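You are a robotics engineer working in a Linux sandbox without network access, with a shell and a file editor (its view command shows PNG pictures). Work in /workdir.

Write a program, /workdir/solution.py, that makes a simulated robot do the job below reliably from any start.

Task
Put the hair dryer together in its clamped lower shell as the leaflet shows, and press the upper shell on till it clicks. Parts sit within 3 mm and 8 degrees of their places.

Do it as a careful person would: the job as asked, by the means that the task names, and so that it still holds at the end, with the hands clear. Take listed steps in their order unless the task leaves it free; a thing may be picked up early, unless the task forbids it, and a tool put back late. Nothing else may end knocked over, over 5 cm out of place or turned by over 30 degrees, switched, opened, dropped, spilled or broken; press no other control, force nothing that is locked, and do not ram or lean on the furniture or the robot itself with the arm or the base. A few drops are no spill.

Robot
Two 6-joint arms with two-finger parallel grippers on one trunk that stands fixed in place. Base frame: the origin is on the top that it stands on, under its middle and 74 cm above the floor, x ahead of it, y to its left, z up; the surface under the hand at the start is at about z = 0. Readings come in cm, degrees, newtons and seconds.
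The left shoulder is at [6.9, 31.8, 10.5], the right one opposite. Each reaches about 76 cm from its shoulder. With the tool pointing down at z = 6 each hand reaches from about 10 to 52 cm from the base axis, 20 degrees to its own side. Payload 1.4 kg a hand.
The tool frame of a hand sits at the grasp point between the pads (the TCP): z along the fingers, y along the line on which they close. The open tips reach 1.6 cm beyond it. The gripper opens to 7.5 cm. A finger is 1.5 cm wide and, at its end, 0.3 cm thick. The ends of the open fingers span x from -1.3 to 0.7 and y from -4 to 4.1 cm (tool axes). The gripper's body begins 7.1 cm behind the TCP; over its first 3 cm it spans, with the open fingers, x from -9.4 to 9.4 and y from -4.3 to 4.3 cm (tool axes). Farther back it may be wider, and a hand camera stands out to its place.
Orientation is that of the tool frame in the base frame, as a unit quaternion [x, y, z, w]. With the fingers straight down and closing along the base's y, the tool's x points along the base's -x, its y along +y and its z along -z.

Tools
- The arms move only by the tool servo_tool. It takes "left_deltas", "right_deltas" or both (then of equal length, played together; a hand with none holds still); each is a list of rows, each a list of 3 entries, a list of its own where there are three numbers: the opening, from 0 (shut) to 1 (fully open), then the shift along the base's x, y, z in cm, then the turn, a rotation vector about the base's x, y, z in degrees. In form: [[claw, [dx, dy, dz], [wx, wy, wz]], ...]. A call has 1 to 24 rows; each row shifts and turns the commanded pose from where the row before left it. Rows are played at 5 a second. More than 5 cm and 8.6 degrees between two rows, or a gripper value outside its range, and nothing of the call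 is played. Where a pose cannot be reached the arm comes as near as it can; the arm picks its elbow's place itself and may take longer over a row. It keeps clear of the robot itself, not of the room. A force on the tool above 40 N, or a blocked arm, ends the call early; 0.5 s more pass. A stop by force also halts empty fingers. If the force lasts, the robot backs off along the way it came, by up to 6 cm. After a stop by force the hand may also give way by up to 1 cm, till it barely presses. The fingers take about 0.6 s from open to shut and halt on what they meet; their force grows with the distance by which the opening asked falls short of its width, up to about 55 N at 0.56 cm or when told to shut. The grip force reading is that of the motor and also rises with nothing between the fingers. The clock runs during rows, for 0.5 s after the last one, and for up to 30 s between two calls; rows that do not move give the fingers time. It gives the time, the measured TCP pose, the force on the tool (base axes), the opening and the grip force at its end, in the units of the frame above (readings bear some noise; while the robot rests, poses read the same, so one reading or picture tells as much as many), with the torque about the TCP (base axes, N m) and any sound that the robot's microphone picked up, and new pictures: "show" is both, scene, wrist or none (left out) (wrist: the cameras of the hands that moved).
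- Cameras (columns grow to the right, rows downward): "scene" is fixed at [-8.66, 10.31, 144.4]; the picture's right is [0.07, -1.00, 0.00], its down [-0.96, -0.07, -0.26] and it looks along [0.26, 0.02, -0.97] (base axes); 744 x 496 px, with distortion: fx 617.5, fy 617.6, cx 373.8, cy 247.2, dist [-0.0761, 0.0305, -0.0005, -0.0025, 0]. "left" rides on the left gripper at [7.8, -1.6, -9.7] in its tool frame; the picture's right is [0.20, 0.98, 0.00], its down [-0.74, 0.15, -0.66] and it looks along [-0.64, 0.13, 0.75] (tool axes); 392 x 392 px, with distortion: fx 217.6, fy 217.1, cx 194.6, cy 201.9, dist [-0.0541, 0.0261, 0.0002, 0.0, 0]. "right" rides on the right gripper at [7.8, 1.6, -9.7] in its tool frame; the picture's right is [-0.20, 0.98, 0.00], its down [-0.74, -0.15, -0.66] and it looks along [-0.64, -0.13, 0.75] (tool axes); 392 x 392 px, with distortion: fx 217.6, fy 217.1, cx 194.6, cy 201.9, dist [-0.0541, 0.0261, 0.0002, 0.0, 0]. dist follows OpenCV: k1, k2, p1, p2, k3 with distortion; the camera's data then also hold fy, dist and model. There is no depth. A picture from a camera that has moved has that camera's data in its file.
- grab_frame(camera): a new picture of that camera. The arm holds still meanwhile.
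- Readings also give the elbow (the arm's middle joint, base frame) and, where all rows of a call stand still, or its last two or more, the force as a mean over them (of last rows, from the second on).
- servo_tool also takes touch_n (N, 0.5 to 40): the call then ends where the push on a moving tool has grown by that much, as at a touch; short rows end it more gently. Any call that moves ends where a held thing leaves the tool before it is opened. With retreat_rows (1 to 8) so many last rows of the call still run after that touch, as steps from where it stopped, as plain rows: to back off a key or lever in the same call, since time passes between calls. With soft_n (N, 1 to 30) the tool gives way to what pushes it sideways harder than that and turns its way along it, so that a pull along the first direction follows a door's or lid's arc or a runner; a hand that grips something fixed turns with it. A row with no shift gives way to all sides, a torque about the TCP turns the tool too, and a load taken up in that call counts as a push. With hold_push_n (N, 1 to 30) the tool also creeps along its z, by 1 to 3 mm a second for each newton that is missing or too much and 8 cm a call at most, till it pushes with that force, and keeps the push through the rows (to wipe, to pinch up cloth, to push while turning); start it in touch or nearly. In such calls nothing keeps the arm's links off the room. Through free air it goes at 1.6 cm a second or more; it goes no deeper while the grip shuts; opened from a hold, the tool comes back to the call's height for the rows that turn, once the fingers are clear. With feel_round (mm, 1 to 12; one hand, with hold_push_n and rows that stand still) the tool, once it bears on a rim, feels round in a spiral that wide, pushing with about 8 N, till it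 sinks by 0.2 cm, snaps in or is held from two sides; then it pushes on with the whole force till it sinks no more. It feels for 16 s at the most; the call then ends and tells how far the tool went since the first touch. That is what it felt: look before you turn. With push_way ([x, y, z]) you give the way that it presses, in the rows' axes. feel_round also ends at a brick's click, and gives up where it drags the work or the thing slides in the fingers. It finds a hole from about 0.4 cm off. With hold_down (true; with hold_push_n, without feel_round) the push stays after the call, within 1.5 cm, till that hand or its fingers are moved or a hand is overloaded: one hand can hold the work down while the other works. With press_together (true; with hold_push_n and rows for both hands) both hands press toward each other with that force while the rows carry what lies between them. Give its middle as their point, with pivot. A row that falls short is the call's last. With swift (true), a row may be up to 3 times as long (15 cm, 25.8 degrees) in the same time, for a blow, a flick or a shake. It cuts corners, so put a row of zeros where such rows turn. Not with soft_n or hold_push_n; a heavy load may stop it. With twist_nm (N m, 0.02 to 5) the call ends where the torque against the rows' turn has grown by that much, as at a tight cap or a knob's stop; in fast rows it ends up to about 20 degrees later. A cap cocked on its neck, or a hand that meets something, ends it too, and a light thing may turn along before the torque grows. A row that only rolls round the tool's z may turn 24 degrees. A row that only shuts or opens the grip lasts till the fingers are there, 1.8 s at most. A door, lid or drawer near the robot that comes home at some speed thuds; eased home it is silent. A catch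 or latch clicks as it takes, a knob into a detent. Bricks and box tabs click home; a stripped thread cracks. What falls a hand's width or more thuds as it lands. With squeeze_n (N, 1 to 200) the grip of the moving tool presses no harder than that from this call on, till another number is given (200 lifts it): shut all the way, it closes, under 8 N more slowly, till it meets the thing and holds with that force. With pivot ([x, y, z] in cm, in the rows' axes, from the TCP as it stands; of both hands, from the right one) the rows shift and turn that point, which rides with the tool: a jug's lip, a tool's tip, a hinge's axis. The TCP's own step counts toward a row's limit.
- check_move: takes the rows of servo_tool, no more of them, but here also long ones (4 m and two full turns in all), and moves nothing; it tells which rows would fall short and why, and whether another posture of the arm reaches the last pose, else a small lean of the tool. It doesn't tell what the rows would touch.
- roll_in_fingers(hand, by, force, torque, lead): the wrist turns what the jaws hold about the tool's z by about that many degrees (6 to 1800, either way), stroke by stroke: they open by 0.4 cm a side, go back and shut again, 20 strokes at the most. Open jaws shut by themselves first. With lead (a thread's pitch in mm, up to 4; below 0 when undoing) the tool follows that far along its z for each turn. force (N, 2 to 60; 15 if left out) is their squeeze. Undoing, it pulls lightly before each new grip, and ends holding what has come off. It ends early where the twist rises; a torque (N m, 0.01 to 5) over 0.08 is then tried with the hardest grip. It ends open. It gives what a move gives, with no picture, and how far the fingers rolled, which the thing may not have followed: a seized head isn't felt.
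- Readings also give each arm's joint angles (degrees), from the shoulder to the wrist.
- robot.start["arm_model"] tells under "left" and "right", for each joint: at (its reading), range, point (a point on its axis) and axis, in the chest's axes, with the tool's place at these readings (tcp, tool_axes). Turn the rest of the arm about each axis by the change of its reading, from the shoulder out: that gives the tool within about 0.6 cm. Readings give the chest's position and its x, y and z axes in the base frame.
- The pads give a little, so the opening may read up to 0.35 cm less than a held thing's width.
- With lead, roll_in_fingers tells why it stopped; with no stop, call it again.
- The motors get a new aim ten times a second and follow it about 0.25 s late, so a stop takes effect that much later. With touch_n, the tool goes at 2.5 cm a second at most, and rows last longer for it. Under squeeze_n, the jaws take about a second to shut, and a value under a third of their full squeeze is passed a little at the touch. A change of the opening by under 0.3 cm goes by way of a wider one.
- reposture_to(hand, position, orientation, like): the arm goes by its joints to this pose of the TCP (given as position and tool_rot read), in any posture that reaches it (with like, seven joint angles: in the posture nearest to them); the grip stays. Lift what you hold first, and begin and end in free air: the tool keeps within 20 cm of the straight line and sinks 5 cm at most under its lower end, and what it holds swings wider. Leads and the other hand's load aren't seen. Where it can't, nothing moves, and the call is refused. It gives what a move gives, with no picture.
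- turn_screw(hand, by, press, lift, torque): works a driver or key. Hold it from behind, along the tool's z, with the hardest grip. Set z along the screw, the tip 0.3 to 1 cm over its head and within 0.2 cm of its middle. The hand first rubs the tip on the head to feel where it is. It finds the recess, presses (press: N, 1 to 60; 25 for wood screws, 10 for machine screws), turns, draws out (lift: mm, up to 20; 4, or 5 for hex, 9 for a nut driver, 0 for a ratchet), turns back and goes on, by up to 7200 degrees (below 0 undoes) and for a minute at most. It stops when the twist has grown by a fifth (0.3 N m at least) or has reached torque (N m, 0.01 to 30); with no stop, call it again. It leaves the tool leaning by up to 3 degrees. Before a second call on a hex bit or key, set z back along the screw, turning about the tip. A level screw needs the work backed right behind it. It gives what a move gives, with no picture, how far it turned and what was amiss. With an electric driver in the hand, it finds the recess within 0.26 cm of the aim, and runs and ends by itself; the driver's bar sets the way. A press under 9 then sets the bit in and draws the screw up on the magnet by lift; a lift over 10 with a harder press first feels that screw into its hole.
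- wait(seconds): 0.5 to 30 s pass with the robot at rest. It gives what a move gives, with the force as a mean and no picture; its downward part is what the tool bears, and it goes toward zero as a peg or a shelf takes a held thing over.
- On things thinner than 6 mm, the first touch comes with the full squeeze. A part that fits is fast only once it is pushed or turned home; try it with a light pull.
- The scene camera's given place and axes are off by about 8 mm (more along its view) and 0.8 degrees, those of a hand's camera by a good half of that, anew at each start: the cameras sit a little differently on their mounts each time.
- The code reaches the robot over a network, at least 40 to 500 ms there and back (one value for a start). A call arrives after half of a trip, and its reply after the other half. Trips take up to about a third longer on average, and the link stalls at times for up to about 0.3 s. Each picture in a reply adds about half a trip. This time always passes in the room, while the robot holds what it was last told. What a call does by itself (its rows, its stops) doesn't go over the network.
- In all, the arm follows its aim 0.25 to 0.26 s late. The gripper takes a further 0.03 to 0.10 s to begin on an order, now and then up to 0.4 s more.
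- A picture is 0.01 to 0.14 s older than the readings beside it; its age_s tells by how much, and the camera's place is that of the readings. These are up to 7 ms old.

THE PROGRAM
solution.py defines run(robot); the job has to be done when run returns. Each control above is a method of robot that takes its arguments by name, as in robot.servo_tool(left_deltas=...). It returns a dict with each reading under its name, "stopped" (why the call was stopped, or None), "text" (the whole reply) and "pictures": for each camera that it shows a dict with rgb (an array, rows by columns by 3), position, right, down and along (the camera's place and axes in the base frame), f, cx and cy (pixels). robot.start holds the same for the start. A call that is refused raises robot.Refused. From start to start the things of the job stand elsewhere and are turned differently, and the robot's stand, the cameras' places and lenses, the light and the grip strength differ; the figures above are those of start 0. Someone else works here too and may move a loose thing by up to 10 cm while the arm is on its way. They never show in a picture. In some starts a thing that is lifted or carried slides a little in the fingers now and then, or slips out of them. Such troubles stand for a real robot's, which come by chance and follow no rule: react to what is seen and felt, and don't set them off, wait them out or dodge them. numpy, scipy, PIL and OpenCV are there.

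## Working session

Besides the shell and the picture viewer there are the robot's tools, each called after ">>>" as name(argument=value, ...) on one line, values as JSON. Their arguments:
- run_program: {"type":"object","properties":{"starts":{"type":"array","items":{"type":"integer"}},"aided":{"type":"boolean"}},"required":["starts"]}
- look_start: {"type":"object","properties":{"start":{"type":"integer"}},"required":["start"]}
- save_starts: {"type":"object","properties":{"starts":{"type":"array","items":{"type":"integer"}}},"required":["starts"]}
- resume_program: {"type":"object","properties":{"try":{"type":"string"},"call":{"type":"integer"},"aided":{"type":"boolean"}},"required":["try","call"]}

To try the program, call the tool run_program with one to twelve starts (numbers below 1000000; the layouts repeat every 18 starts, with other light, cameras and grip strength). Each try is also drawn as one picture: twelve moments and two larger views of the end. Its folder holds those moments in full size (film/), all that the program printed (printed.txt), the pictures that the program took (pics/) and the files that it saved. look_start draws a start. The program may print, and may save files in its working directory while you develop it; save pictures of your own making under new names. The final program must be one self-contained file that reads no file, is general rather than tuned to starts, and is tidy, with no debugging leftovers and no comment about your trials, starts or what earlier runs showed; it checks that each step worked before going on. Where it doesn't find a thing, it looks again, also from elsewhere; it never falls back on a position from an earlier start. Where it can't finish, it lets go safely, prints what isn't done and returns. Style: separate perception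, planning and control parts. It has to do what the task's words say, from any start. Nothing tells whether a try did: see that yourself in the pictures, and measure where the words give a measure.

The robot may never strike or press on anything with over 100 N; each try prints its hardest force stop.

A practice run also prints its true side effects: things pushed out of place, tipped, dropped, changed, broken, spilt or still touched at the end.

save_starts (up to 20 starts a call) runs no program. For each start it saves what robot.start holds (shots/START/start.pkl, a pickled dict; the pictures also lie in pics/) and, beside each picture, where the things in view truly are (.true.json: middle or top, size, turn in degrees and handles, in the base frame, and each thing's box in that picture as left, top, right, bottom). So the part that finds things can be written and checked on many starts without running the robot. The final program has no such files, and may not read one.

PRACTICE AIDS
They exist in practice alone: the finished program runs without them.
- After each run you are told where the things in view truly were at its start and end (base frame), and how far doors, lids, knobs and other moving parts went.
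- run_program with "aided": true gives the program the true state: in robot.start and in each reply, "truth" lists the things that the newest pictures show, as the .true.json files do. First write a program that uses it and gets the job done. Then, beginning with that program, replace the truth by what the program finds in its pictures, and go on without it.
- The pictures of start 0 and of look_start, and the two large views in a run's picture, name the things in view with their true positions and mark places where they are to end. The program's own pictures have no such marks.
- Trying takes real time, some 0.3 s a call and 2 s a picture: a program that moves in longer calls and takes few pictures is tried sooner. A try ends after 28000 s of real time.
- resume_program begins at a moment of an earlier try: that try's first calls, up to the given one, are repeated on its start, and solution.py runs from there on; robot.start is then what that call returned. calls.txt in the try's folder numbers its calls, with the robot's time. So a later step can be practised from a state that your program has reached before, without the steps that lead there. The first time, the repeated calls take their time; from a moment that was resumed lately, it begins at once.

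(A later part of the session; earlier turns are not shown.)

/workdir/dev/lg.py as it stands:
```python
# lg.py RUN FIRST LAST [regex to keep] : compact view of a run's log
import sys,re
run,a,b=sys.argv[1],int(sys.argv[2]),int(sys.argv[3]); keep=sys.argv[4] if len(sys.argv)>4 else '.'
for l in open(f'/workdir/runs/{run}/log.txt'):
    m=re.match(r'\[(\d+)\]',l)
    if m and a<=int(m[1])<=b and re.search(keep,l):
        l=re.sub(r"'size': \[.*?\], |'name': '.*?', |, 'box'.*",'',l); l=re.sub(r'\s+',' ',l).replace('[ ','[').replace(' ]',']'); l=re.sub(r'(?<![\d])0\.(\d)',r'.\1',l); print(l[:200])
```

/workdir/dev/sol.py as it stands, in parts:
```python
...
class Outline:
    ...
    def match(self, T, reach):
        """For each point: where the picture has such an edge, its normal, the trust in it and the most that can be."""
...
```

```bash
cd /workdir && python dev/lg.py 022_start44 57 180 | cut -c1-200
```

```text
[57] track 57 heater coil q.79 c.56 e.40 n816 d[-.14 .1 -.11 -1.28 -.11 1.09] at [9.73 55.12 2.57] y61 err [.53 1.12 -.03] y0 (t8) 
[57] ROUTE heater coil left lean10 w5.4 to [42. 28.] .1 (0s) 
[57] PICK left heater coil t None 
[59] settle [.09 .25 .14 .34 .06 .28] F [1.3 -.4 1.5] o 7.51 
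[60] settle [.01 .19 .06 .27 .2 .28] F [1.4 .3 1.6] o 7.51 
[61] track 61 heater coil q.72 c.65 e.29 n538 d[.43 .28 .02 -.86 1.96 1.75] at [10.17 55.41 2.58] y63 err [.97 1.41 -.02] y2 (t8) 
[62] settle [-.32 .2 .08 .25 -.28 -.48] F [-1.9 -.4 -.1] o 7.51 
[63] settle [.19 .01 -.03 -.04 -.38 -.07] F [-.9 1.8 1.4] o 7.51 
[64] settle [.08 -.07 -.11 -.13 -.04 -.01] F [-.1 1.5 .2] o 7.51 
[65] track 65 heater coil q.74 c.65 e.30 n624 d[-.14 .04 .03 -.11 .72 .06] at [10.08 55.43 2.6] y63 err [.88 1.43 -0.] y2 (t8) 
[66] settle [.07 .03 .1 .15 .05 -.03] F [-.5 -.3 1.] o 7.51 
[67] opening left .00 -> 5.31 grip 32.9 
[69] track 69 heater coil q.70 c.70 e.25 n637 d[.08 .09 -.07 .06 .42 -.14] at [10.16 54.84 5.1] y63 err [.76 1.14 -.2] y1 (t9) loc [-.2 -.04 .04 -.4 -.06 .19] 
[69] ROUTE heater coil left lean10 w5.4 to [42. 28.] .1 (0s) 
[69] INSERT left heater coil lower shell t None 
[72] track 72 lower shell q.67 c.71 e.43 n1304 d[.21 -.39 -.12 -.05 -.43 -.44] 
[72] track 72 rack q.63 c.87 e.30 n415 d[.02 -.07 -.14 -.18 .22 -.07] 
[72] track 72 heater coil q.80 c.76 e.30 n637 d[-.02 0. -.01 .15 .56 -.16] at [41.93 28.29 8.91] y-0 err [1.53 -.01 -.39] y1 (t4) loc [-.2 -.04 .05 -.53 .61 .36] 
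[73] settle [.03 .22 -.07 .07 .49 .21] F [2.4 .7 1.] o 5.31 
[74] settle [-.03 .04 -.48 .04 .51 .08] F [-2. 1.5 -1.7] o 5.31 
[75] settle [-.12 .04 -.49 .05 .79 .08] F [.2 -.1 -1.7] o 5.31 
[76] settle [-.16 -.04 -.29 .02 .57 .07] F [-1. 0. -2.8] o 5.31 
[77] line_up [.11 -.06 2.34 -.02 -.1 .07] F [1.7 .3 -.4] o 5.31 
[78] line_up [.14 -.06 2.27 -.04 -.29 .09] F [3.1 .2 0.] o 5.31 
[79] line_up [-.15 -.06 2.04 -.04 -.16 .07] F [-.8 .3 -1.3] o 5.31 
[80] line_up [-.15 -.06 2.04 -.04 -.15 .1] F [.1 0. .2] o 5.31 
[81] line_up [-.17 -.06 2.03 -.04 -.07 .1] F [-.4 -.5 .1] o 5.31 
[82] line_up [-.1 -.06 2.06 -.06 -.25 .14] F [-1.7 -.4 -2.1] o 5.31 
[83] track 83 lower shell q.68 c.68 e.46 n1265 d[-.02 -.04 -.16 .09 .17 -.1] 
[83] track 83 rack q1.11 c.98 e.84 n393 d[.07 -.16 -.28 -.26 .1 -.05] 
[83] track 83 heater coil q.82 c.76 e.32 n638 d[-.01 0. -.01 .07 .35 -.13] at [41.62 27.83 7.55] y-0 err [1.42 .03 -.25] y1 (t3) loc [-.2 -.04 .05 -.59 1.04 .5] 
[84] line_up [-.13 0. 2.39 .13 -.16 .04] F [-2. .9 -2.9] o 5.31 
[85] line_up [-.05 -.01 2.41 .11 -.26 .13] F [-2.3 -.6 -1.4] o 5.31 
[86] line_up [-.02 -.01 2.29 .12 -.1 .13] F [-2.4 .2 -.7] o 5.31 
[87] line_up [.12 -.02 2.34 .11 -.62 .24] F [-1.1 -.4 .4] o 5.31 
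[88] line_up [.17 -.06 2.24 .02 -.49 .07] F [-.4 0. 0.] o 5.31 
[89] line_up [.23 -.01 2.17 .02 -.66 .02] F [.2 -1. .4] o 5.31 
[90] line_up [.05 .04 1.78 .05 .04 -.32] F [-2.9 .2 -.6] o 5.31 
[91] line_up [-.01 .05 1.5 .06 .15 -.35] F [.5 -.6 -.1] o 5.31 
[92] line_up [-0. .06 1.3 .07 .02 -.55] F [3. -1.6 1.] o 5.31 
[93] line_up [-.03 .01 1.08 -.05 .46 -.11] F [1.9 -.1 0.] o 5.31 
[94] lower [.12 -.02 .83 -.13 .07 .11] F [.9 .4 3.] o 5.31 
[95] lower [.12 -.02 .86 -.15 -.08 .12] F [2.2 -.1 2.6] o 5.31 
[96] lower [.12 -.02 .86 -.15 -.08 .12] F [2.8 .1 3.7] o 5.31 
[97] lower [.1 -.03 .89 -.19 -.63 .12] F [2.1 -.4 4.8] o 5.31 
[98] lower [.09 -.03 .87 -.2 -.74 .12] F [.7 -.6 4.3] o 5.31 
[99] lower [.08 -.05 .86 -.27 -.71 .17] F [.8 -.7 5.2] o 5.31 
[100] lower [.03 -.06 .79 -.31 -.42 .18] F [-.7 -1. 4.3] o 5.31 
[101] lower [.04 -.07 .77 -.31 -.42 .21] F [1.4 -1.4 4.8] o 5.31 
[102] wriggle [-.13 .06 .63 .13 .31 .34] F [-.6 0. 3.8] o 5.31 
[103] lower [-.13 .06 .64 .13 .36 .37] F [-1.7 -.4 1.1] o 5.31 
[104] lower [-.13 .06 .65 .13 .34 .38] F [-2.9 .9 2.1] o 5.31 
[105] lower [-.12 .06 .64 .13 .32 .39] F [-.9 .1 2.5] o 5.31 
[106] lower [-.12 .07 .65 .15 .27 .51] F [-.8 -.2 2.4] o 5.31 
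[107] lower [-.1 .05 .61 .15 .34 .5] F [-1.9 -.9 2.7] o 5.31 
[108] lower [.06 -.03 .72 .1 -.39 .25] F [1.6 -.4 6.5] o 5.31 
[109] lower [.08 -.01 .72 .19 -.45 .03] F [-.2 -.3 7.9] o 5.31 
[110] lower [-.01 -0. .71 .23 -.23 -.08] F [-.5 -.3 7.] o 5.31 
[111] lower [0. -.01 .69 .23 -.22 -.1] F [.1 0. 7.8] o 5.31 
[112] wriggle [-.16 .04 .63 .39 .34 -.6] F [-.6 -.6 3.4] o 5.31 
[113] lower [-.21 .05 .58 .42 .72 -.63] F [-2.2 1.1 .2] o 5.31 
[114] lower [-.2 .05 .57 .43 .84 -.67] F [-3.7 .7 .3] o 5.31 
[115] lower [-.11 .06 .6 .47 .55 -.75] F [.4 -1. 3.6] o 5.31 
[116] lower [.04 .02 .68 .38 -.04 -.57] F [1.6 -1. 4.8] o 5.31 
[117] lower [.06 .03 .66 .45 -.05 -.45] F [2.5 -.5 6.8] o 5.31 
[118] lower [.09 .02 .74 .39 -.56 -.18] F [2.2 .3 7.5] o 5.31 
[119] lower [.1 .03 .74 .09 -.68 -.06] F [-.7 -.7 8.2] o 5.31 
[120] lower [.09 .03 .75 .07 -.65 .03] F [1.3 0. 8.1] o 5.31 
[121] lower [.03 .03 .68 -.05 -.36 .24] F [-.6 -.1 8.] o 5.31 
[122] wriggle [-.09 -.11 .65 -1.17 .49 1.02] F [-1.4 0. 3.6] o 5.31 
[123] lower [-.08 -.13 .67 -1.21 .62 1.04] F [1.8 .4 2.8] o 5.31 
[124] lower [-.11 -.13 .66 -1.23 .77 1.14] F [-1.6 -.1 1.5] o 5.31 
[125] lower [-.03 -.06 .66 .16 .34 -.24] F [3.2 0. 6.] o 5.31 
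[126] lower [.06 -.11 .74 .16 -.49 -.35] F [2. -1.3 7.1] o 5.31 
[127] lower [.06 -.08 .73 .26 -.6 -.33] F [-2.4 -.4 5.7] o 5.31 
[128] lower [-.01 -.06 .68 .33 -.33 -.33] F [-1.8 -1. 5.8] o 5.31 
[129] lower [.07 -.07 .71 .32 -.61 -.37] F [-.5 -2.5 6.2] o 5.31 
[130] lower [.02 -.06 .67 .34 -.45 -.41] F [-3.1 -1.9 5.9] o 5.31 
[131] lower [.02 -.06 .67 .35 -.45 -.46] F [-2.5 -1.4 7.] o 5.31 
[133] settle [.39 .16 -0. .46 .31 -.14] F [2.4 -.6 1.2] o 5.31 
[134] settle [.16 .22 -.35 .32 .76 -.03] F [2.7 -.5 1.] o 5.31 
[135] settle [-.06 .2 -.53 .22 1.05 -.08] F [4.6 -.3 .8] o 5.31 
[136] settle [-.12 .16 -.34 .02 .4 -.17] F [1.8 1.5 -.5] o 5.31 
[137] settle [-.16 .17 -.3 .03 .45 -.24] F [-1. .4 -2.] o 5.31 
[138] settle [-.22 .05 -.17 -.16 .69 .02] F [-4.2 -.6 -3.2] o 5.31 
[139] settle [.01 -.1 -.06 -.25 .09 0.] F [-3.1 .6 -2.5] o 5.31 
[140] line_up [0. -.13 2.56 -.25 .12 0.] F [1.6 -.1 -.6] o 5.31 
[141] line_up [.25 -.14 2.51 -.29 -.45 .01] F [3.9 .2 1.1] o 5.31 
[142] line_up [.1 -.15 2.43 -.33 -.38 -.01] F [5.2 .1 1.6] o 5.31 
[143] line_up [-0. -.2 2.15 -.41 -.12 -.05] F [4.1 1.1 0.] o 5.31 
[144] line_up [-.02 -.15 2.11 -.21 -.1 .01] F [3.2 -.1 .5] o 5.31 
[145] track 145 lower shell q.70 c.68 e.48 n1259 d[-.06 -.32 0. -.2 -0. -.41] 
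[145] track 145 rack q1.13 c.95 e.91 n399 d[0. -.07 -.21 -.29 .13 .06] 
[145] track 145 heater coil q.88 c.74 e.37 n655 d[-.1 .01 .09 .12 2.1 -.04] at [41.58 27.97 7.58] y-0 err [1.18 .07 -.12] y1 (t3) loc [-.2 -.04 -.06 -.74 3.14 .54] 
[146] line_up [-.01 .1 2.21 .21 .3 .32] F [3.4 .6 0.] o 5.31 
[147] line_up [-.03 .07 1.87 .14 -.03 .36] F [3.2 -.4 1.2] o 5.31 
[148] line_up [.01 .06 1.67 .13 -.13 .33] F [2.7 -.6 .9] o 5.31 
[149] line_up [-.01 .02 1.63 .13 -.14 .29] F [2.8 .3 -.4] o 5.31 
[150] lower [-.02 .02 1.42 .12 .02 .32] F [.6 -.6 .1] o 5.31 
[151] lower [-.03 .02 1.11 .17 -.11 -.02] F [1.9 -.6 .5] o 5.31 
[152] lower [-.05 .01 1.01 .17 -.12 -.05] F [1.4 1.1 .3] o 5.31 
[153] lower [-.07 .01 .93 .17 -.13 -.06] F [1.8 .9 2.6] o 5.31 
[154] lower [-.08 .01 .94 .17 -.11 -.06] F [2.5 -.3 3.2] o 5.31 
[155] lower [-.08 .01 .94 .17 -.11 -.06] F [1.5 -.3 2.3] o 5.31 
[156] lower [-.07 .01 .93 .17 -.13 -.07] F [1.3 -.3 3.3] o 5.31 
[157] wriggle [.08 -.02 .53 .17 -.12 -.26] F [.4 -.3 .3] o 5.31 
[158] lower [.07 -.04 .54 .18 -.13 -.37] F [1.1 0. -.2] o 5.31 
[159] lower [.07 -.04 .54 .14 -.14 -.41] F [1.2 -.8 -.3] o 5.31 
[160] lower [.07 -.11 .49 -.08 -.14 -.5] F [1.4 .7 1.1] o 5.31 
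[161] lower [.07 -.11 .53 -.09 -.45 -.51] F [3.1 0. 1.6] o 5.31 
[162] lower [.08 -.1 .49 -.06 -.4 -.6] F [1. -.7 1.4] o 5.31 
[163] lower [.11 -.14 .51 -.21 -.56 -.33] F [3.2 -1.4 2.9] o 5.31 
[164] lower [.11 -.12 .51 -.34 -.57 -.24] F [1.7 -1.8 3.7] o 5.31 
[165] lower [.08 -.12 .53 -.38 -.58 -.02] F [-.7 -1.8 2.9] o 5.31 
[166] lower [.08 -.09 .53 -.39 -.58 .05] F [-1.5 -.6 1.7] o 5.31 
[167] lower [.09 -.09 .52 -.39 -.58 .05] F [-.4 -.5 2.6] o 5.31 
[168] lower [.08 -.08 .53 -.39 -.56 .07] F [-1.6 -.9 2.6] o 5.31 
[169] lower [.09 -.07 .51 -.39 -.58 .09] F [.4 -1.5 3.7] o 5.31 
[170] wriggle [-.34 -.06 .02 -.83 1.89 .83] F [-3.2 -.3 -2.5] o 5.31 
[171] lower [.09 -.08 -.14 -.9 .71 .85] F [2. -1. -.5] o 5.31 
[172] lower [-.01 -.07 -.24 -.83 .14 .84] F [2.2 -.7 .1] o 5.31 
[173] lower [-.03 -.16 -.3 -.22 .04 .67] F [3.4 -.9 4.9] o 5.31 
[174] lower [-.02 -.16 -.35 -.22 .1 .65] F [3. -1.4 5.7] o 5.31 
[175] lower [-0. -.15 -.33 -.23 -.3 .6] F [1.9 -1.5 4.9] o 5.31 
[177] opening left 5.90 -> 5.94 grip .1 
[179] track 179 lower shell q.69 c.72 e.44 n1244 d[-.23 -.07 -.14 -0. .4 .04] 
[179] track 179 rack q.95 c.97 e.62 n418 d[-.13 -.07 -.15 -.23 .13 .3] 
[179] track 179 heater coil q.74 c.68 e.29 n445 d[-.08 .02 .06 -1.12 .19 .94] at [41.6 27.73 5.12] y1 err [1.1 .03 -.28] y1 (t10) 
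[179] IN PLACE? heater coil True [-.07 -.08 -.15] [.15 1.79] truth {'centre': [40.5, 27.7, 5.4], 'yaw': -90.0, 'tilt': 10, 'foot_top_z': [2.2, 8.7]} 
[179] FIND fan motor t None 
```

```bash
cd /workdir && cat src/20_shapes.py
```

```text
# ======================================================================================================================
# Shapes
# ======================================================================================================================

# Tones that a pixel can have: mean and spread of its log brightness, log red/green and log green/blue, all against
# the table's.
TONES = {
    'table': ((-.1, 0, 0), (.26, .016, .019)), 'shadow': ((-.6, .005, .02), (.25, .025, .04)),
    'cream': ((0, -.02, -.055), (.25, .015, .02)), 'pale': ((.05, -.03, -.105), (.25, .022, .025)),
    'grey': ((-.6, -.055, -.125), (.28, .035, .04)), 'dark': ((-1.35, -.06, -.155), (.4, .06, .08)),
    'blue': ((-.62, -.31, -.325), (.35, .07, .05)), 'tan': ((-.82, .085, .16), (.42, .04, .075)),
    'teal': ((-.72, -.7, -.155), (.42, .21, .06)), 'red': ((-.95, .81, -.02), (.42, .23, .09)),
    'yellow': ((-.6, .145, .87), (.42, .06, .3)), 'amber': ((-.68, .49, .59), (.4, .09, .19)),
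    'orange': ((-1., .68, .32), (.5, .16, .16))}

# Paints of the models: colour in full light and the tones that it shows.
PAINTS = {
    'table': ((188, 184, 156), ('table', 'shadow')), 'cream': ((205, 203, 182), ('cream', 'pale')),
    'felt': ((170, 172, 165), ('pale', 'grey', 'cream')),
    'paper': ((215, 215, 200), ('pale',)), 'print': ((95, 115, 125), ('blue', 'grey', 'dark', 'orange', 'amber', 'tan')),
    'metal': ((135, 135, 135), ('grey', 'pale', 'dark')), 'grey': ((85, 85, 85), ('dark', 'grey')),
    'dark': ((62, 62, 62), ('dark',)), 'black': ((42, 42, 42), ('dark', 'grey')), 'blue': ((75, 112, 140), ('blue',)),
    'tan': ((165, 145, 95), ('tan', 'dark')), 'wire': ((75, 72, 65), ('tan', 'dark', 'grey')),
    'hollow': ((95, 90, 78), ('tan', 'dark', 'grey', 'shadow', 'orange')),
    'teal': ((50, 135, 135), ('teal',)), 'red': ((165, 45, 40), ('red',)), 'yellow': ((200, 165, 40), ('yellow',)),
    'band': ((165, 165, 160), ('teal', 'red', 'yellow', 'grey', 'pale')),
    'amber': ((205, 110, 35), ('amber',)), 'orange': ((180, 75, 35), ('orange', 'amber'))}
PAINT = {name: k for k, name in enumerate(PAINTS)}
PAINT_RGB = np.array([rgb for rgb, _ in PAINTS.values()], float)
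PAINT_TONES = np.array([[tone in tones for tone in TONES] for _, tones in PAINTS.values()], np.float32)


def loft(loops, paint, closed=False):
    """A solid (vertices, triangles, paint) through equally long loops of points."""
    loops = np.asarray(loops, float)
    count, size = loops.shape[:2]
    at = np.arange(count * size).reshape(count, size)
    a, b = (at, np.roll(at, -1, 0)) if closed else (at[:-1], at[1:])
    a1, b1 = np.roll(a, -1, 1), np.roll(b, -1, 1)
    faces = [np.stack([a, a1, b1], -1).reshape(-1, 3), np.stack([a, b1, b], -1).reshape(-1, 3)]
    if not closed:
        cap = np.array([face for k in range(size // 2 - 1)
                        for face in ([k, k + 1, size - 2 - k], [k, size - 2 - k, size - 1 - k])])
        faces += [at[0][cap[:, ::-1]], at[-1][cap]]
    vertices, faces = loops.reshape(-1, 3), np.concatenate(faces)
    return vertices, faces if np.linalg.det(vertices[faces]).sum() > 0 else faces[:, ::-1], PAINT[paint]


def rectangle(xs, ys, z):
    return [(xs[i], ys[j], z) for i, j in ((0, 0), (1, 0), (1, 1), (0, 1))]


def around(half, middle=0.):
    return middle - half, middle + half


def box(xs, ys, zs, paint):
    return loft([rectangle(xs, ys, z) for z in zs], paint)


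def frame(x, y, half_x, half_y, zs, wall, paint):
    """Four walls round a rectangle of those inner half widths."""
    return loft([rectangle(around(half_x + out, x), around(half_y + out, y), z)
                 for out, z in zip((0, 0, wall, wall), zs + zs[::-1])], paint, True)


def rod(profile, paint, sides=24):
    """Solid of revolution about y; the profile holds (y, radius)."""
    a = np.arange(sides) * 2 * np.pi / sides
    return loft([np.c_[r * np.cos(a), np.full(sides, y), r * np.sin(a)] for y, r in profile], paint)


def tube(profile, wall, paint, arc=(0, 360), sides=14):
    """Wall of revolution about y; the profile holds (y, outer radius)."""
    loop = np.array([(y, r - wall) for y, r in profile] + profile[::-1])
    full = arc == (0, 360)
    angles = np.radians(np.linspace(*arc, sides + (not full), endpoint=not full))
    return loft([np.c_[loop[:, 1] * np.cos(a), loop[:, 0], loop[:, 1] * np.sin(a)] for a in angles], paint, full)


def moved(T, *solids):
    return [(apply(T, vertices), faces, paint) for vertices, faces, paint in solids]


class Mesh:
    """Triangles of some solids, with points spread along their edges. Edges of the vague solids are not used."""

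    def __init__(self, solids, vague=(), spacing=.25):
        self.solids = list(solids) + list(vague)
        starts = np.cumsum([0] + [len(vertices) for vertices, _, _ in self.solids])
        self.vertices = np.concatenate([vertices for vertices, _, _ in self.solids])
        self.faces = np.concatenate([faces + k for (_, faces, _), k in zip(self.solids, starts)])
        self.paints = np.concatenate([np.full(len(faces), paint) for _, faces, paint in self.solids])
        a, b, c = self.vertices[self.faces].swapaxes(0, 1)
        self.normals = unit(np.cross(b - a, c - a))
        self.middle = (self.vertices.min(0) + self.vertices.max(0)) / 2
        self.radius = length(self.vertices - self.middle).max()

        halves = np.sort(np.stack([self.faces, np.roll(self.faces, -1, 1)], -1).reshape(-1, 2))
        order = np.lexsort(halves.T)
        ends, sides = halves[order[::2]], (order // 3).reshape(-1, 2)
        bend = (self.normals[sides[:, 0]] * self.normals[sides[:, 1]]).sum(1)
        start, run = self.vertices[ends[:, 0]], self.vertices[ends[:, 1]] - self.vertices[ends[:, 0]]
        used = (bend < .9999) & (ends[:, 0] < starts[len(solids)]) & (length(run) > .3 * spacing)
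        count = np.where(used, np.ceil(length(run) / spacing), 0).astype(int)
        edge = np.repeat(np.arange(len(ends)), count)
        share = (np.arange(len(edge)) - (np.cumsum(count) - count)[edge] + .5) / count[edge]
        self.points = start[edge] + run[edge] * share[:, None]
        self.runs = run[edge] / count[edge, None]
        self.sides, self.sharp = sides[edge], bend[edge] < .8


@dataclass
class Block:
    """A box, or a cylinder along y, that a hand has to keep out of."""
    T: np.ndarray
    half: np.ndarray
    round: bool = False

    def placed(self, T):
        return Block(T @ self.T, self.half, self.round)

    def distance(self, points):
        p = abs(apply(inv(self.T), points))
        beyond = (np.stack([np.hypot(p[..., 0], p[..., 2]), p[..., 1]], -1) - self.half[:2] if self.round
                  else p - self.half)
        return length(np.maximum(beyond, 0)) + np.minimum(beyond.max(-1), 0)


def block(xs, ys, zs, round=False):
    limits = np.array([xs, ys, zs], float)
    return Block(shift(*limits.mean(1)), abs(limits[:, 1] - limits[:, 0]) / 2, round)


def drum(radius, ys, z=0.):
    return block(around(radius), ys, around(radius, z), True)


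@dataclass
class Pinch:
    """A way to hold a part: the fingers close along the y of T, and their tips stop one of `standoffs` short of it.
    They lean about that axis, which lies `corner` from the middle of their width."""
    T: np.ndarray
    width: float
    standoffs: tuple
    cost: float = 0.
    corner: float = 0.
    inside: bool = False     # one finger reaches into the part


@dataclass(eq=False)
class Thing:
    name: str
    mesh: Mesh
    blocks: list
    rests: list = field(default_factory=lambda: [shift()])   # the ways it can lie on the table, the usual one first
    seat: np.ndarray = None      # its place in the dryer
    entry: float = 0.            # how far above its place it first meets the lower shell
    pinches: tuple = ()
    props: list = field(default_factory=list)                # the ways it can lean on something
    reversible: bool = False     # it also fits turned by 180 degrees about z
    round: bool = False          # it also fits rolled about y
    lookalike: bool = False      # it looks much the same when turned by 180 degrees about z, but does not fit so
    mimic: np.ndarray = None     # a turn that only its width tells
    clarity: float = .82         # how well its mesh agrees with a good picture of it
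    sure: float = .85            # the quality of a fit that leaves no doubt

    def middle(self, T):
        return apply(T, self.mesh.middle)

    @cached_property
    def twins(self):
        """The turns that make no difference to the part, and what each costs."""
        yaw, roll = grid((0, 180)[:1 + self.reversible], np.arange(-180, 180, 10) if self.round else (0,)).T
        return rz(yaw) @ ry(roll), abs(roll) / 100 + self.round * yaw / 60

    def rest_near(self, T):
        """The way of lying on the table that is most like a pose."""
        axes = [1] if self.round else [0, 1, 2]
        return min(self.rests, key=lambda rest: round(length((rest - T)[2, axes]) / .7))

    def as_felt(self, grip, width, opening):
        """A grip and its width, put right by the opening at which the fingers have stopped."""
        if self.mimic is not None:
            other = np.ptp(apply(inv(self.mimic @ grip), self.mesh.vertices)[:, 1])
            if abs(other - PADS_GIVE - opening) < abs(width - PADS_GIVE - opening) - .05:
                return self.mimic @ grip, other
        return grip, width

    def misfit(self, T):
        """Distance and angle between a pose in the dryer's frame and the part's place."""
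        off = inv(self.seat) @ T
        ways = (off, off @ rz(180))[:1 + self.reversible]
        cosine = max(way[1, 1] if self.round else (np.trace(way) - 2) / 2 for way in ways)
        return length((T - self.seat)[:3, 3] * [1, 1, .75]), np.degrees(np.arccos(np.clip(cosine, -1, 1)))


def gripper_mesh(hand, opening):
    side = 1 if hand == 'left' else -1
    fingers = [loft([rectangle((back, front), (s * (opening / 2 + inner), s * (opening / 2 + outer)), z)
                     for z, back, front, inner, outer in FINGER], 'grey') for s in (-1, 1)]
    carriage = np.array([opening / 2 - 3.5, opening / 2 + 2.4])
    return Mesh(fingers, [box((-9.4, .9), around(4.3), (-10, -7.1), 'dark'),
                          box((-1.5, .7), side * carriage, (-7.2, -6.1), 'dark'),
                          box((-9.4, -6.5), -side * carriage, (-7.2, -6.1), 'dark')])


AXIS_Z, BEDDED_Z, FLOOR_Z, PLATE_Z, TRAY_Z = 5.27, 5.18, 4.05, .6, .3
BARREL = [(-5.01, 4.01), (2.3, 4.01), (4.95, 3.05), (6.5, 2.98), (11.1, 2.98)]
NOZZLE = [(11.1, 2.98), (12.5, 2.98)]
HANDLE_END, HANDLE_HALF, HANDLE_WALL = -16.63, 1.8, .255
POCKETS = {'cool-air button': (-5.62, .755, 1.162), 'heat switch': (-7.93, .755, 1.162),
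           'speed switch': (-10.24, .755, 1.162), 'capacitor': (-12.76, .61, .957)}
CLAMPS = [limits for s in (-1, 1) for limits in (((-14.02, -12.09), (s * 1.89, s * 3.17), (PLATE_Z, 4.45)),
                                                 ((s * 2.85, s * 4.15), (8.29, 9.99), (PLATE_Z, 3.99)))]
NESTS = [(10.5, -3.5, 2.17, 2.78, 1.68), (11.45, 5.93, 3., 2.1, 2.2)]
DISCS = {'nozzle grille': (shift(-1, -5, 3), 2.56, 11.845, 'metal'), 'lint filter': (shift(0, 0, 4.1), 3.6, -3.115, 'felt'),
         'intake grille': (shift(0, 5, 4.1), 3.6, -4.32, 'grey')}


def lower_shell():
    plate = (-17.55, 5.45), (-6.4, 13.6), (0, PLATE_Z)
    lower, inner = (180, 360), HANDLE_HALF - HANDLE_WALL
    ribs = [tube([(y - .1, r), (y + .1, r)], .33, 'metal', lower)
            for r, ys in ((3.65, (-4.7, -3.94, -3.5, -2.73, -2.195, 2.19)), (2.64, (5.345, 11.125, 11.47, 12.22)))
            for y in ys]
    solids = [box(*plate, 'blue'), *moved(shift(z=AXIS_Z), tube(BARREL, .35, 'black', lower), *ribs),
              box((HANDLE_END, -3.8), around(inner), (3.75, FLOOR_Z), 'black'),
              box((HANDLE_END, HANDLE_END + HANDLE_WALL), around(.645), (FLOOR_Z, 4.65), 'black'),
              *(box(*clamp, 'orange') for clamp in CLAMPS)]
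    for s in (-1, 1):
        solids += [box((HANDLE_END, -3.9), (s * inner, s * HANDLE_HALF), (3.75, AXIS_Z), 'black'),
                   box((HANDLE_END, HANDLE_END + HANDLE_WALL), (s * .645, s * inner), (FLOOR_Z, AXIS_Z), 'black'),
                   box(around(.1, -15.62), (s * .7, s * inner), (FLOOR_Z, 5.19), 'metal')]
    solids += [frame(x, 0, a, b, (FLOOR_Z, 4.7), .2, 'metal') for x, a, b in POCKETS.values()]
    blocks = [block(*plate), block(around(4.01), (-5.01, 3.6), (1.3, AXIS_Z)), block(around(3.), (3.6, 12.45), (2.3, AXIS_Z)),
              block((HANDLE_END, -4), around(HANDLE_HALF), (3.75, 4.7)), *(block(*clamp) for clamp in CLAMPS),
              block((HANDLE_END, -15.5), around(HANDLE_HALF), (3.75, AXIS_Z)),
              *(block((HANDLE_END, -4), (s * inner, s * HANDLE_HALF), (3.75, AXIS_Z)) for s in (-1, 1))]
    return Thing('lower shell', Mesh(solids, moved(shift(z=AXIS_Z), tube(NOZZLE, .35, 'metal', lower))), blocks)


def rack():
    """A plate with three holders for the discs and two nests."""
    boxes = [((-5.5, 16.5), (-7.98, 10.45), (0, TRAY_Z)), (around(2.47, -1), around(.59, -5), (TRAY_Z, 1.8)),
             *((around(3.27), around(.59, y), (TRAY_Z, 2.2)) for y in (0, 5))]
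    nests = [frame(x, y, a, b, (TRAY_Z, top), .25, 'blue') for x, y, a, b, top in NESTS]
    blocks = [block(*limits) for limits in boxes]
    blocks += [block(around(a + .25, x), around(b + .25, y), (TRAY_Z, top)) for x, y, a, b, top in NESTS]
    return Thing('rack', Mesh([box(*limits, 'blue') for limits in boxes] + nests), blocks)


def leaflet():
    """An A3 sheet that leans back from its lower edge, with the outlines of its ten pictures."""
    pictures = [[(1.5, 22.2), (6.6, 23.3), (8.5, 18), (3.2, 17)], [(9.8, 17.6), (17, 20.5), (17, 14.1), (10.8, 14.1)],
                [(17.5, 20), (22.8, 21.5), (24.6, 16.3), (19.2, 15.2)], [(27.4, 18.4), (33, 20.5), (33, 14.1), (28.5, 14.1)],
                [(33.5, 20), (38.8, 21.5), (40.6, 16.3), (35.2, 15.2)], [(1, 1), (16.9, 1), (15, 10.7), (1, 10.7)],
                [(17.5, 7), (23, 9.5), (24.8, 3.5), (19.3, 2.2)], [(25.4, 8.8), (31, 10.4), (32.6, 5), (27.2, 3.7)],
                [(33.5, 2.4), (40.7, 2.4), (40.7, 10.8), (33.5, 10.8)]]
    sheet = (0, .3), around(21), (0, 29.7)
    prints = [loft([[(x, 21 - u, v) for u, v in corners] for x in (-.03, .02)], 'print') for corners in pictures]
    blocks = [block((0, 2), around(21), (0, 29.7)).placed(ry(27)), block((3, 19.3), around(21), (0, 5)),
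              block((8, 14), around(21), (0, 15))]
    return Thing('leaflet', Mesh(moved(ry(27), box(*sheet, 'paper'), *prints), spacing=.6), blocks, clarity=.62)


def box_rests(low, high):
    """Lying on each of a box's faces, upright first."""
    corners = grid(*zip(low, high))
    return [shift(z=-apply(R, corners)[:, 2].min()) @ R for R in (rx(0), ry(90), ry(-90), rx(90), rx(-90), rx(180))]


def heater():
    fins = [solid for angle in (30, 90, 150) for solid in moved(ry(angle), box(around(2.6), around(2.7), around(.04), 'tan'))]
    turns = np.linspace(-3.5, 3.5, 85)
    angle = 2 * np.pi * turns - 1.57
    wire = [np.c_[(2.45 + out) * np.sin(angle), .689 * turns + along, (2.45 + out) * np.cos(angle)]
            for out, along in ((.12, 0), (0, .12), (-.12, 0), (0, -.12))]
    rests = [shift(z=2.6) @ ry(roll) for roll in range(0, 180, 30)] + [shift(z=2.7) @ rx(90)]
    pinches = Pinch(shift(), 5.4, (.7,)), Pinch(rz(90), 5.2, (-.9,), 3)
    return Thing('heater coil', Mesh(fins + [loft(np.stack(wire, 1), 'wire')]), [drum(2.6, around(2.7))], rests,
                 shift(0, 8.235, BEDDED_Z), 1.3, pinches, reversible=True, round=True, clarity=.6, sure=.68)


def fan():
    mesh = Mesh([tube([(-2.01, 3.63), (2.01, 3.63)], .23, 'cream', sides=36), rod([(1.7, 1.35), (3.25, 1.35)], 'metal')],
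                [rod([(-1.2, 3.1), (0, 3.1)], 'orange'), rod([(-1.85, 1.1), (1.7, 1.1)], 'orange'),
                 rod([(0, 3.2), (1.2, 3.2)], 'hollow'), tube([(-1.9, 3.37), (1.9, 3.37)], .03, 'hollow', sides=36)])
    rests = [shift(z=3.6), shift(z=2) @ rx(90), shift(z=3.3) @ rx(-90)]
    pinches = (Pinch(shift(), 4., (1.9,)), Pinch(shift(y=2.8) @ rz(90), 2.7, (-.35, -.7), 2),
               Pinch(shift(y=-1.3) @ rz(90), 7.2, (-.4,), 6))
    return Thing('fan motor', mesh, [drum(3.6, around(2)), drum(1.35, (2, 3.4))], rests, shift(0, -.04, BEDDED_Z), 1.5,
                 pinches, round=True, lookalike=True, clarity=.68)


def disc(name):
    _, radius, y, paint = DISCS[name]
    across = (Pinch(shift(y=-.1) @ rz(90), 2 * radius, (0.,), 1.5),
              *(Pinch(shift(0, -.1, .2) @ rz(90), 2 * radius, (0.,), 3, corner) for corner in (-.6, .67)))
    props = [shift(z=radius * np.sin(lean * DEG) + .2) @ rx(90 - lean) for lean in range(16, 90, 16)]
    return Thing(name, Mesh([rod([(-.2, radius), (.2, radius)], paint, 36)]), [drum(radius, around(.2))],
                 [shift(z=.2) @ rx(90)], shift(0, y, BEDDED_Z), 1.5, (Pinch(shift(), .4, (radius - 1.,)), *across), props,
                 reversible=True, round=True, sure=.78)


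def switch(name, paint, round_knob=False):
    body, knob = (around(.7), around(1.1), around(.95)), (around(.35 + .07 * round_knob), around(.42), (.95, 2.15))
    cap = moved(rx(90), rod([(.95, .42), (2.15, .42)], paint, 16)) if round_knob else [box(*knob, paint)]
    standoffs = -.1, .05, .2, .35
    pinches = (Pinch(shift(z=1.55), .84, standoffs), Pinch(shift(z=1.55) @ rz(90), 2 * knob[0][1], standoffs, .1),
               Pinch(shift(), 2.2, (.5, -.3), 2.5), Pinch(rz(90), 1.4, (.1, -.4), 3))
    band = box(around(.71), around(1.11), (.6, .84), 'band')
    return Thing(name, Mesh([box(*body, paint), band, *cap], spacing=.15), [block(*body[:2], (-.95, 1.25)), block(*knob)],
                 box_rests((-.7, -1.1, -.95), (.7, 1.1, 2.15))[:5], shift(POCKETS[name][0], 0, FLOOR_Z + .95), .65, pinches,
                 reversible=True)


def capacitor():
    body = around(.55), around(.9), around(1.05)
    return Thing('capacitor', Mesh([box(*body, 'amber')], spacing=.15), [block(*body)],
                 box_rests(*np.transpose(body))[:5], shift(POCKETS['capacitor'][0], 0, FLOOR_Z + 1.05), .65,
                 (Pinch(shift(), 1.8, (.35, -.3)), Pinch(rz(90), 1.1, (.2, -.4), .6)), reversible=True)


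def sleeve():
    flange = around(.245), around(1.08), around(1.18)
    stubs = moved(rz(-90), rod([(-2.6, .42), (-1.08, .6), (2.01, .6)], 'grey', 16))
    rests = [shift(z=z + .02 * bool(tip)) @ ry(tip) @ rx(roll) for roll, z in ((0, 1.18), (90, 1.08)) for tip in (0, 16, -16)]
    pinches = (Pinch(shift(), 2.16, (.45, .15, -.4)), Pinch(rx(90), 2.36, (.15,), 1.),
               Pinch(shift(-.3) @ rz(90), 4.6, (-.45, -.15), 1.5))
    return Thing('cord sleeve', Mesh([box(*flange, 'grey'), *stubs], spacing=.15),
                 [block(*flange), drum(.6, (-2.6, 2.)).placed(rz(-90))], rests, shift(-16.03, 0, FLOOR_Z + 1.18), 1.2, pinches,
                 lookalike=True, mimic=rx(90))


def upper_shell():
    upper, xs, slot, top = (0, 180), (-16.7, -3.9), (-11., -4.88), 1.5
    inside = (xs[0] + .3, xs[1] - .3), around(HANDLE_HALF - .3)
    handle = loft([rectangle(xs, around(HANDLE_HALF), 0), rectangle(xs, around(HANDLE_HALF), top),
                   rectangle(slot, around(.6), top), rectangle(slot, around(.6), top - .3),
                   rectangle(*inside, top - .3), rectangle(*inside, 0)], 'black', True)
    mesh = Mesh([tube(BARREL, .35, 'black', upper), handle, tube(NOZZLE, .35, 'metal', upper)], spacing=.35)
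    rim = [Pinch(ry(roll) @ shift(0, -3.7, 3.7) @ rx(90 - dip), .75, (0.,), 6 + dip / 8, inside=True)
           for roll in (-20, 0, 20) for dip in (8, 16)]
    return Thing('upper shell', mesh, [drum(4., (-5.01, 3.6)), drum(3., (3.6, 12.45)), block(xs, around(HANDLE_HALF), (0, top))],
                 [shift()], shift(z=AXIS_Z), 1.9,
                 (Pinch(shift(-7.5, 0, .35), 3.6, (0., .2)), Pinch(shift(-11, 0, .35), 3.6, (0., .2), .5),
                  Pinch(shift(0, 8, .35) @ rz(90), 5.96, (0.,), 4), *rim))


LOWER_SHELL, RACK, LEAFLET, UPPER_SHELL = lower_shell(), rack(), leaflet(), upper_shell()

# In the leaflet's order.
PARTS = [heater(), fan(), disc('nozzle grille'), disc('lint filter'), disc('intake grille'),
         switch('cool-air button', 'teal', round_knob=True), switch('heat switch', 'red'), switch('speed switch', 'yellow'),
         capacitor(), sleeve(), UPPER_SHELL]

PRESS_POINTS = [(0, 0, AXIS_Z + 4), (-13.5, 0, AXIS_Z + 1.5), (0, 8, AXIS_Z + 3), (0, 0, AXIS_Z + 4)]
DISC_PARTS = [part for part in PARTS if part.name in DISCS]
FULL_RACK = Thing('rack', Mesh(RACK.mesh.solids + [solid for part in DISC_PARTS
                                                   for solid in moved(DISCS[part.name][0], *part.mesh.solids)]), [])

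BEHIND_LEAFLET = block((0, 60), around(21), (0, 5))

# What belongs to the robot's stand: the post of its head and the plates under its arms.
POST_BALLS = np.array([[0, 0, 2, 5.5], [0, 0, 7, 4.5]] + [[-.36 * z, 0, 10 + z, 2.8] for z in range(0, 50, 3)])
STAND = [block(around(5.5), around(5.5), (0, 10)), block((-12, 3.5), around(3.5), (0, 90)),
         *(block(around(4, base[0]), around(10.2, base[1]), (0, .6)) for base in BASE.values())]
```

```bash
cd /workdir && ls runs | tr '\n' ' ' && cat > dev/insstat.py <<'EOF'
import re,sys,glob,ast
rows={}
for f in sorted(sum((glob.glob(f'runs/{p}*/log.txt') for p in sys.argv[1:]),[])):
    cur=None
    for l in open(f):
        m=re.match(r'\[(\d+)\] +(.*)',l)
        if not m: continue
        n,s=int(m[1]),m[2]
        if s.startswith('INSERT') and 'lower shell' in s: cur=[n,' '.join(s.split()[2:4]),0,0]
        elif cur and s.startswith('wriggle'): cur[2]+=1
        elif cur and s.startswith('SETBACK'): rows.setdefault(cur[1],[]).append(f'{f[5:16]}:{n-cur[0]}/{cur[2]}X'); cur=None
        elif cur and s.startswith('IN PLACE'):
            t=ast.literal_eval(s[s.index('truth')+6:]) or {}
            rows.setdefault(cur[1],[]).append(f"{f[5:8]}s{f[14:f.index('/log')]}:{n-cur[0]}/{cur[2]} z{t.get('centre',[0,0,0])[2]}"+('' if ' True' in s else '!')); cur=None
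for k,v in rows.items():
    print(k,len(v),'wriggled:',[x for x in v if '/0' not in x])
EOF
python dev/insstat.py 016 017 018 019 021 022
```

```text
002_start1 003_start4 004_start10 005_start2 005_start3 007_start23 007_start4 008_start0 008_start11 008_start13 008_start15 008_start3 008_start5 008_start8 008_start9 009_start1 009_start12 010_start1 010_start12 011_start12 012_start1 012_start12 013_start0 013_start10 013_start14 013_start2 013_start4 013_start7 014_start19 014_start22 014_start26 014_start30 014_start31 014_start32 014_start33 014_start34 014_start35 014_start41 015_start9 016_start16 016_start21 016_start24 016_start26 016_start27 016_start29 016_start30 016_start32 016_start33 016_start35 017_start14 017_start16 017_start19 017_start26 017_start27 017_start29 017_start30 017_start32 017_start33 017_start43 018_start30 018_start32 018_start33 018_start43 019_start27 019_start30 019_start32 020_start100 020_start101 020_start102 021_start44 021_start46 021_start47 021_start49 022_start44 022_start46 022_start47 022_start50 heater coil 30 wriggled: ['017_start16:46/1X', '017s27:34/1 z5.1', '018s30:40/1 z5.6!', '018s30:30/2 z5.1', '018s32:48/3 z5.2!', '018s32:41/2 z5.2!', '018s43:40/1 z5.2', '019s27:42/1 z5.1', '019s30:47/3 z5.1', '019s32:39/2 z5.2', '021s46:30/1 z5.1', '022s44:110/5 z5.4', '022s46:32/1 z5.1', '022s50:69/6 z5.1']
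fan motor 23 wriggled: ['017s33:49/2 z5.2', '018s33:38/1 z5.2', '021s47:47/2 z5.1', '022s44:34/1 z5.1']
nozzle grille 34 wriggled: ['021_start46:114/2X', '022s44:103/6 z5.1!', '022_start46:91/3X']
lint filter 27 wriggled: ['017s14:42/3 z5.1!', '021_start44:254/9X', '021_start44:257/9X', '021_start44:264/9X']
intake grille 28 wriggled: ['021_start47:160/9X', '022s50:92/6 z5.1!', '022s50:72/6 z5.1']
cool-air button 8 wriggled: ['018s30:25/1 z5.5']
heat switch 7 wriggled: ['018s33:48/2 z5.5']
speed switch 7 wriggled: ['018s43:27/1 z5.5']
capacitor lower 7 wriggled: []
cord sleeve 7 wriggled: ['018s30:88/6 z5.2', '018s32:66/3 z5.2', '019s30:36/1 z5.2']
upper shell 9 wriggled: ['018_start30:221/9X', '018_start30:163/9X', '018_start30:238/9X', '018_start30:215/9X']
```

```bash
cd /workdir && cat dev/state.py tmp/v3.py dev/tv.py dev/replay.py dev/endcheck.py; cat dev/ed.py
```

```text
# rebuilds a World at some calls of a run, from its tracks
import sys,pickle; sys.path.insert(0,'/workdir/dev')
from replay import *
TH={t.name:t for t in S.PARTS+[S.RACK,S.LEAFLET,S.LOWER_SHELL]}
def tracks(run):
    out=[]
    with open(f'/workdir/runs/{run}/tracks.pkl','rb') as f:
        while True:
            try: out.append(pickle.load(f))
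            except EOFError: return out
def state(run,ns,fitted):
    C=trace_.load(run); w=S.World(C[0][2]); truth={}; pics={}; done=False
    for n,(name,kw,r) in enumerate(C[:max(ns)+1]):
        for t in r.get('truth',[]): truth[t['name']]=t
        if 'left_position' in r: w.read(r)
        if n>21 and not done: w.study_survey(); done=True
        for cam,p in r.get('pictures',{}).items():
            if not done:
                pic=w.picture(cam,p); pic.n=n
                if cam!='scene': w.calibrate(pic)
                if cam=='scene' or n: w.survey.append(pic)
                if n==0 and cam=='scene': w.map_room()
            elif n in ns or n%3==0:
                pic=w.picture(cam,p); pic.n=n
                for th in (S.LOWER_SHELL,S.RACK):
                    if th in w.known and w.best_pictures([pic],th,w.pose(th),.03): w.track(pic,th)
                if n in ns: pics[n]=pic
    for p in fitted: w.tie(p,S.LOWER_SHELL,p.seat,[.05,.05,.05,1,1,1])
    return w,[pics[n] for n in ns],truth
# v3.py RUN:n ... : pictures of several runs
import sys; sys.path.insert(0,'dev')
from replay import *
ims=[]
for a in sys.argv[1:]:
    run,ns=a.split(':'); C=trace_.load(run)
    for n in map(int,ns.split(',')):
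        for cam,d in C[n][2].get('pictures',{}).items(): ims.append(label(cv2.resize(d['rgb'],(400,400)),f'{run[4:]} {n}'))
mosaic(ims,'/workdir/tmp/a.png',cols=min(4,len(ims)))
# tv.py RUN FIRST LAST [name filter]: overlays of the tracked things
import sys,pickle; sys.path.insert(0,'/workdir/dev')
from replay import *
run,a,b=sys.argv[1],int(sys.argv[2]),int(sys.argv[3]); flt=sys.argv[4] if len(sys.argv)>4 else ''; zoom=len(sys.argv)>5
C=trace_.load(run); TH={t.name:t for t in S.PARTS+[S.RACK,S.LEAFLET,S.LOWER_SHELL]}; by={}
with open(f'/workdir/runs/{run}/tracks.pkl','rb') as f:
    while True:
        try: n,cam,name,T0,T1,q=pickle.load(f)
        except EOFError: break
        if a<=n<=b: by.setdefault((n,cam),{})[name]=(T1,q)
ims=[]
for n in range(a,min(b+1,len(C))):
  for cam,data in C[n][2].get('pictures',{}).items():
    d=by.get((n,cam),{}); sel=[k for k in d if flt in k]
    if flt and not sel: continue
    pic=S.Picture(cam,data,np.zeros(3)); pic.pose=np.eye(4); bodies=[(TH[k].mesh,T) for k,(T,q) in d.items()]
    if zoom:
        th=TH[sel[0]]; P=th.middle(d[sel[0]][0]); r=min(190,pic.lens.focal[0]*max(th.mesh.radius,2.6)/P[2]*1.3); im=overlay(S,pic,bodies,int(np.ceil(200/r)),crop=(pic.lens.project(P),r))
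        im=cv2.resize(im,(400,400),interpolation=cv2.INTER_AREA)
    else: im=cv2.resize(overlay(S,pic,bodies,1),(480,480) if cam!='scene' else (480,320))
    ims.append(label(im,f'{n} '+' '.join('%s:%s'%(k[:5],'%.2f'%q if q else 'X') for k,(T,q) in d.items())))
mosaic(ims[:8],'/workdir/tmp/a.png',cols=min(4,len(ims)))
import sys,re; sys.path.insert(0,'/workdir/dev')
import sol as S, numpy as np, trace_
from mos import mosaic
from show import *
np.set_printoptions(precision=2, suppress=True, linewidth=190)
NAMES={'upper shell':'upper dryer shell'}
PART={p.name:p for p in S.PARTS}
def yaw(T): return np.degrees(np.arctan2(T[1,0]-T[0,1],T[0,0]+T[1,1]))
def replay(run):
    """world, survey pictures, close views {call: (part name, picture)}, truth"""
    C=trace_.load(run); w=S.World(C[0][2]); truth={}
    tags={int(m[1]):m[2] for m in re.finditer(r'VIEW (\d+) \w+ (.*?) \d\.\d',open(f'/workdir/runs/{run}/printed.txt').read())}
    views={}
    for n,(name,kw,r) in enumerate(C):
        for t in r.get('truth',[]): truth[t['name']]=t
        if 'left_position' in r: w.read(r)
        for cam,p in r.get('pictures',{}).items():
            pic=w.picture(cam,p); pic.n=n
            if n in tags: views[n]=(tags[n],pic); continue
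            if cam!='scene': pic.ok=w.calibrate(pic)
            if cam=='scene' or n: w.survey.append(pic)
    return w,views,truth
# endcheck.py RUN...: true poses of the inner parts before the shell goes on (aided runs), against the fixture
import sys,re,glob
for run in sorted(d for a in sys.argv[1:] for d in glob.glob(f'/workdir/runs/{a}*')):
    last={}
    for l in open(run+'/log.txt'):
        if m:=re.search(r"IN PLACE\? (.*?) (True|False).*'centre': (\[[^\]]*\]).*?'yaw': (.*?), 'tilt': (\d+)",l): last[m[1]]=f'{m[1][:6]}{m[3].replace(", "," ")}y{float(m[4]):.0f}t{m[5]}'
    print(run[14:],' '.join(last.values()))
def sub(f,*pairs):
    s=open(f).read()
    for a,b in pairs:
        assert s.count(a)==1,(f,a,s.count(a)); s=s.replace(a,b)
    open(f,'w').write(s)
def between(f,a,b,new):
    s=open(f).read(); i=s.index(a); j=s.index(b,i) if b else len(s); open(f,'w').write(s[:i]+new+s[j:])
def rep(f,a,b): sub(f,(a,b))
```

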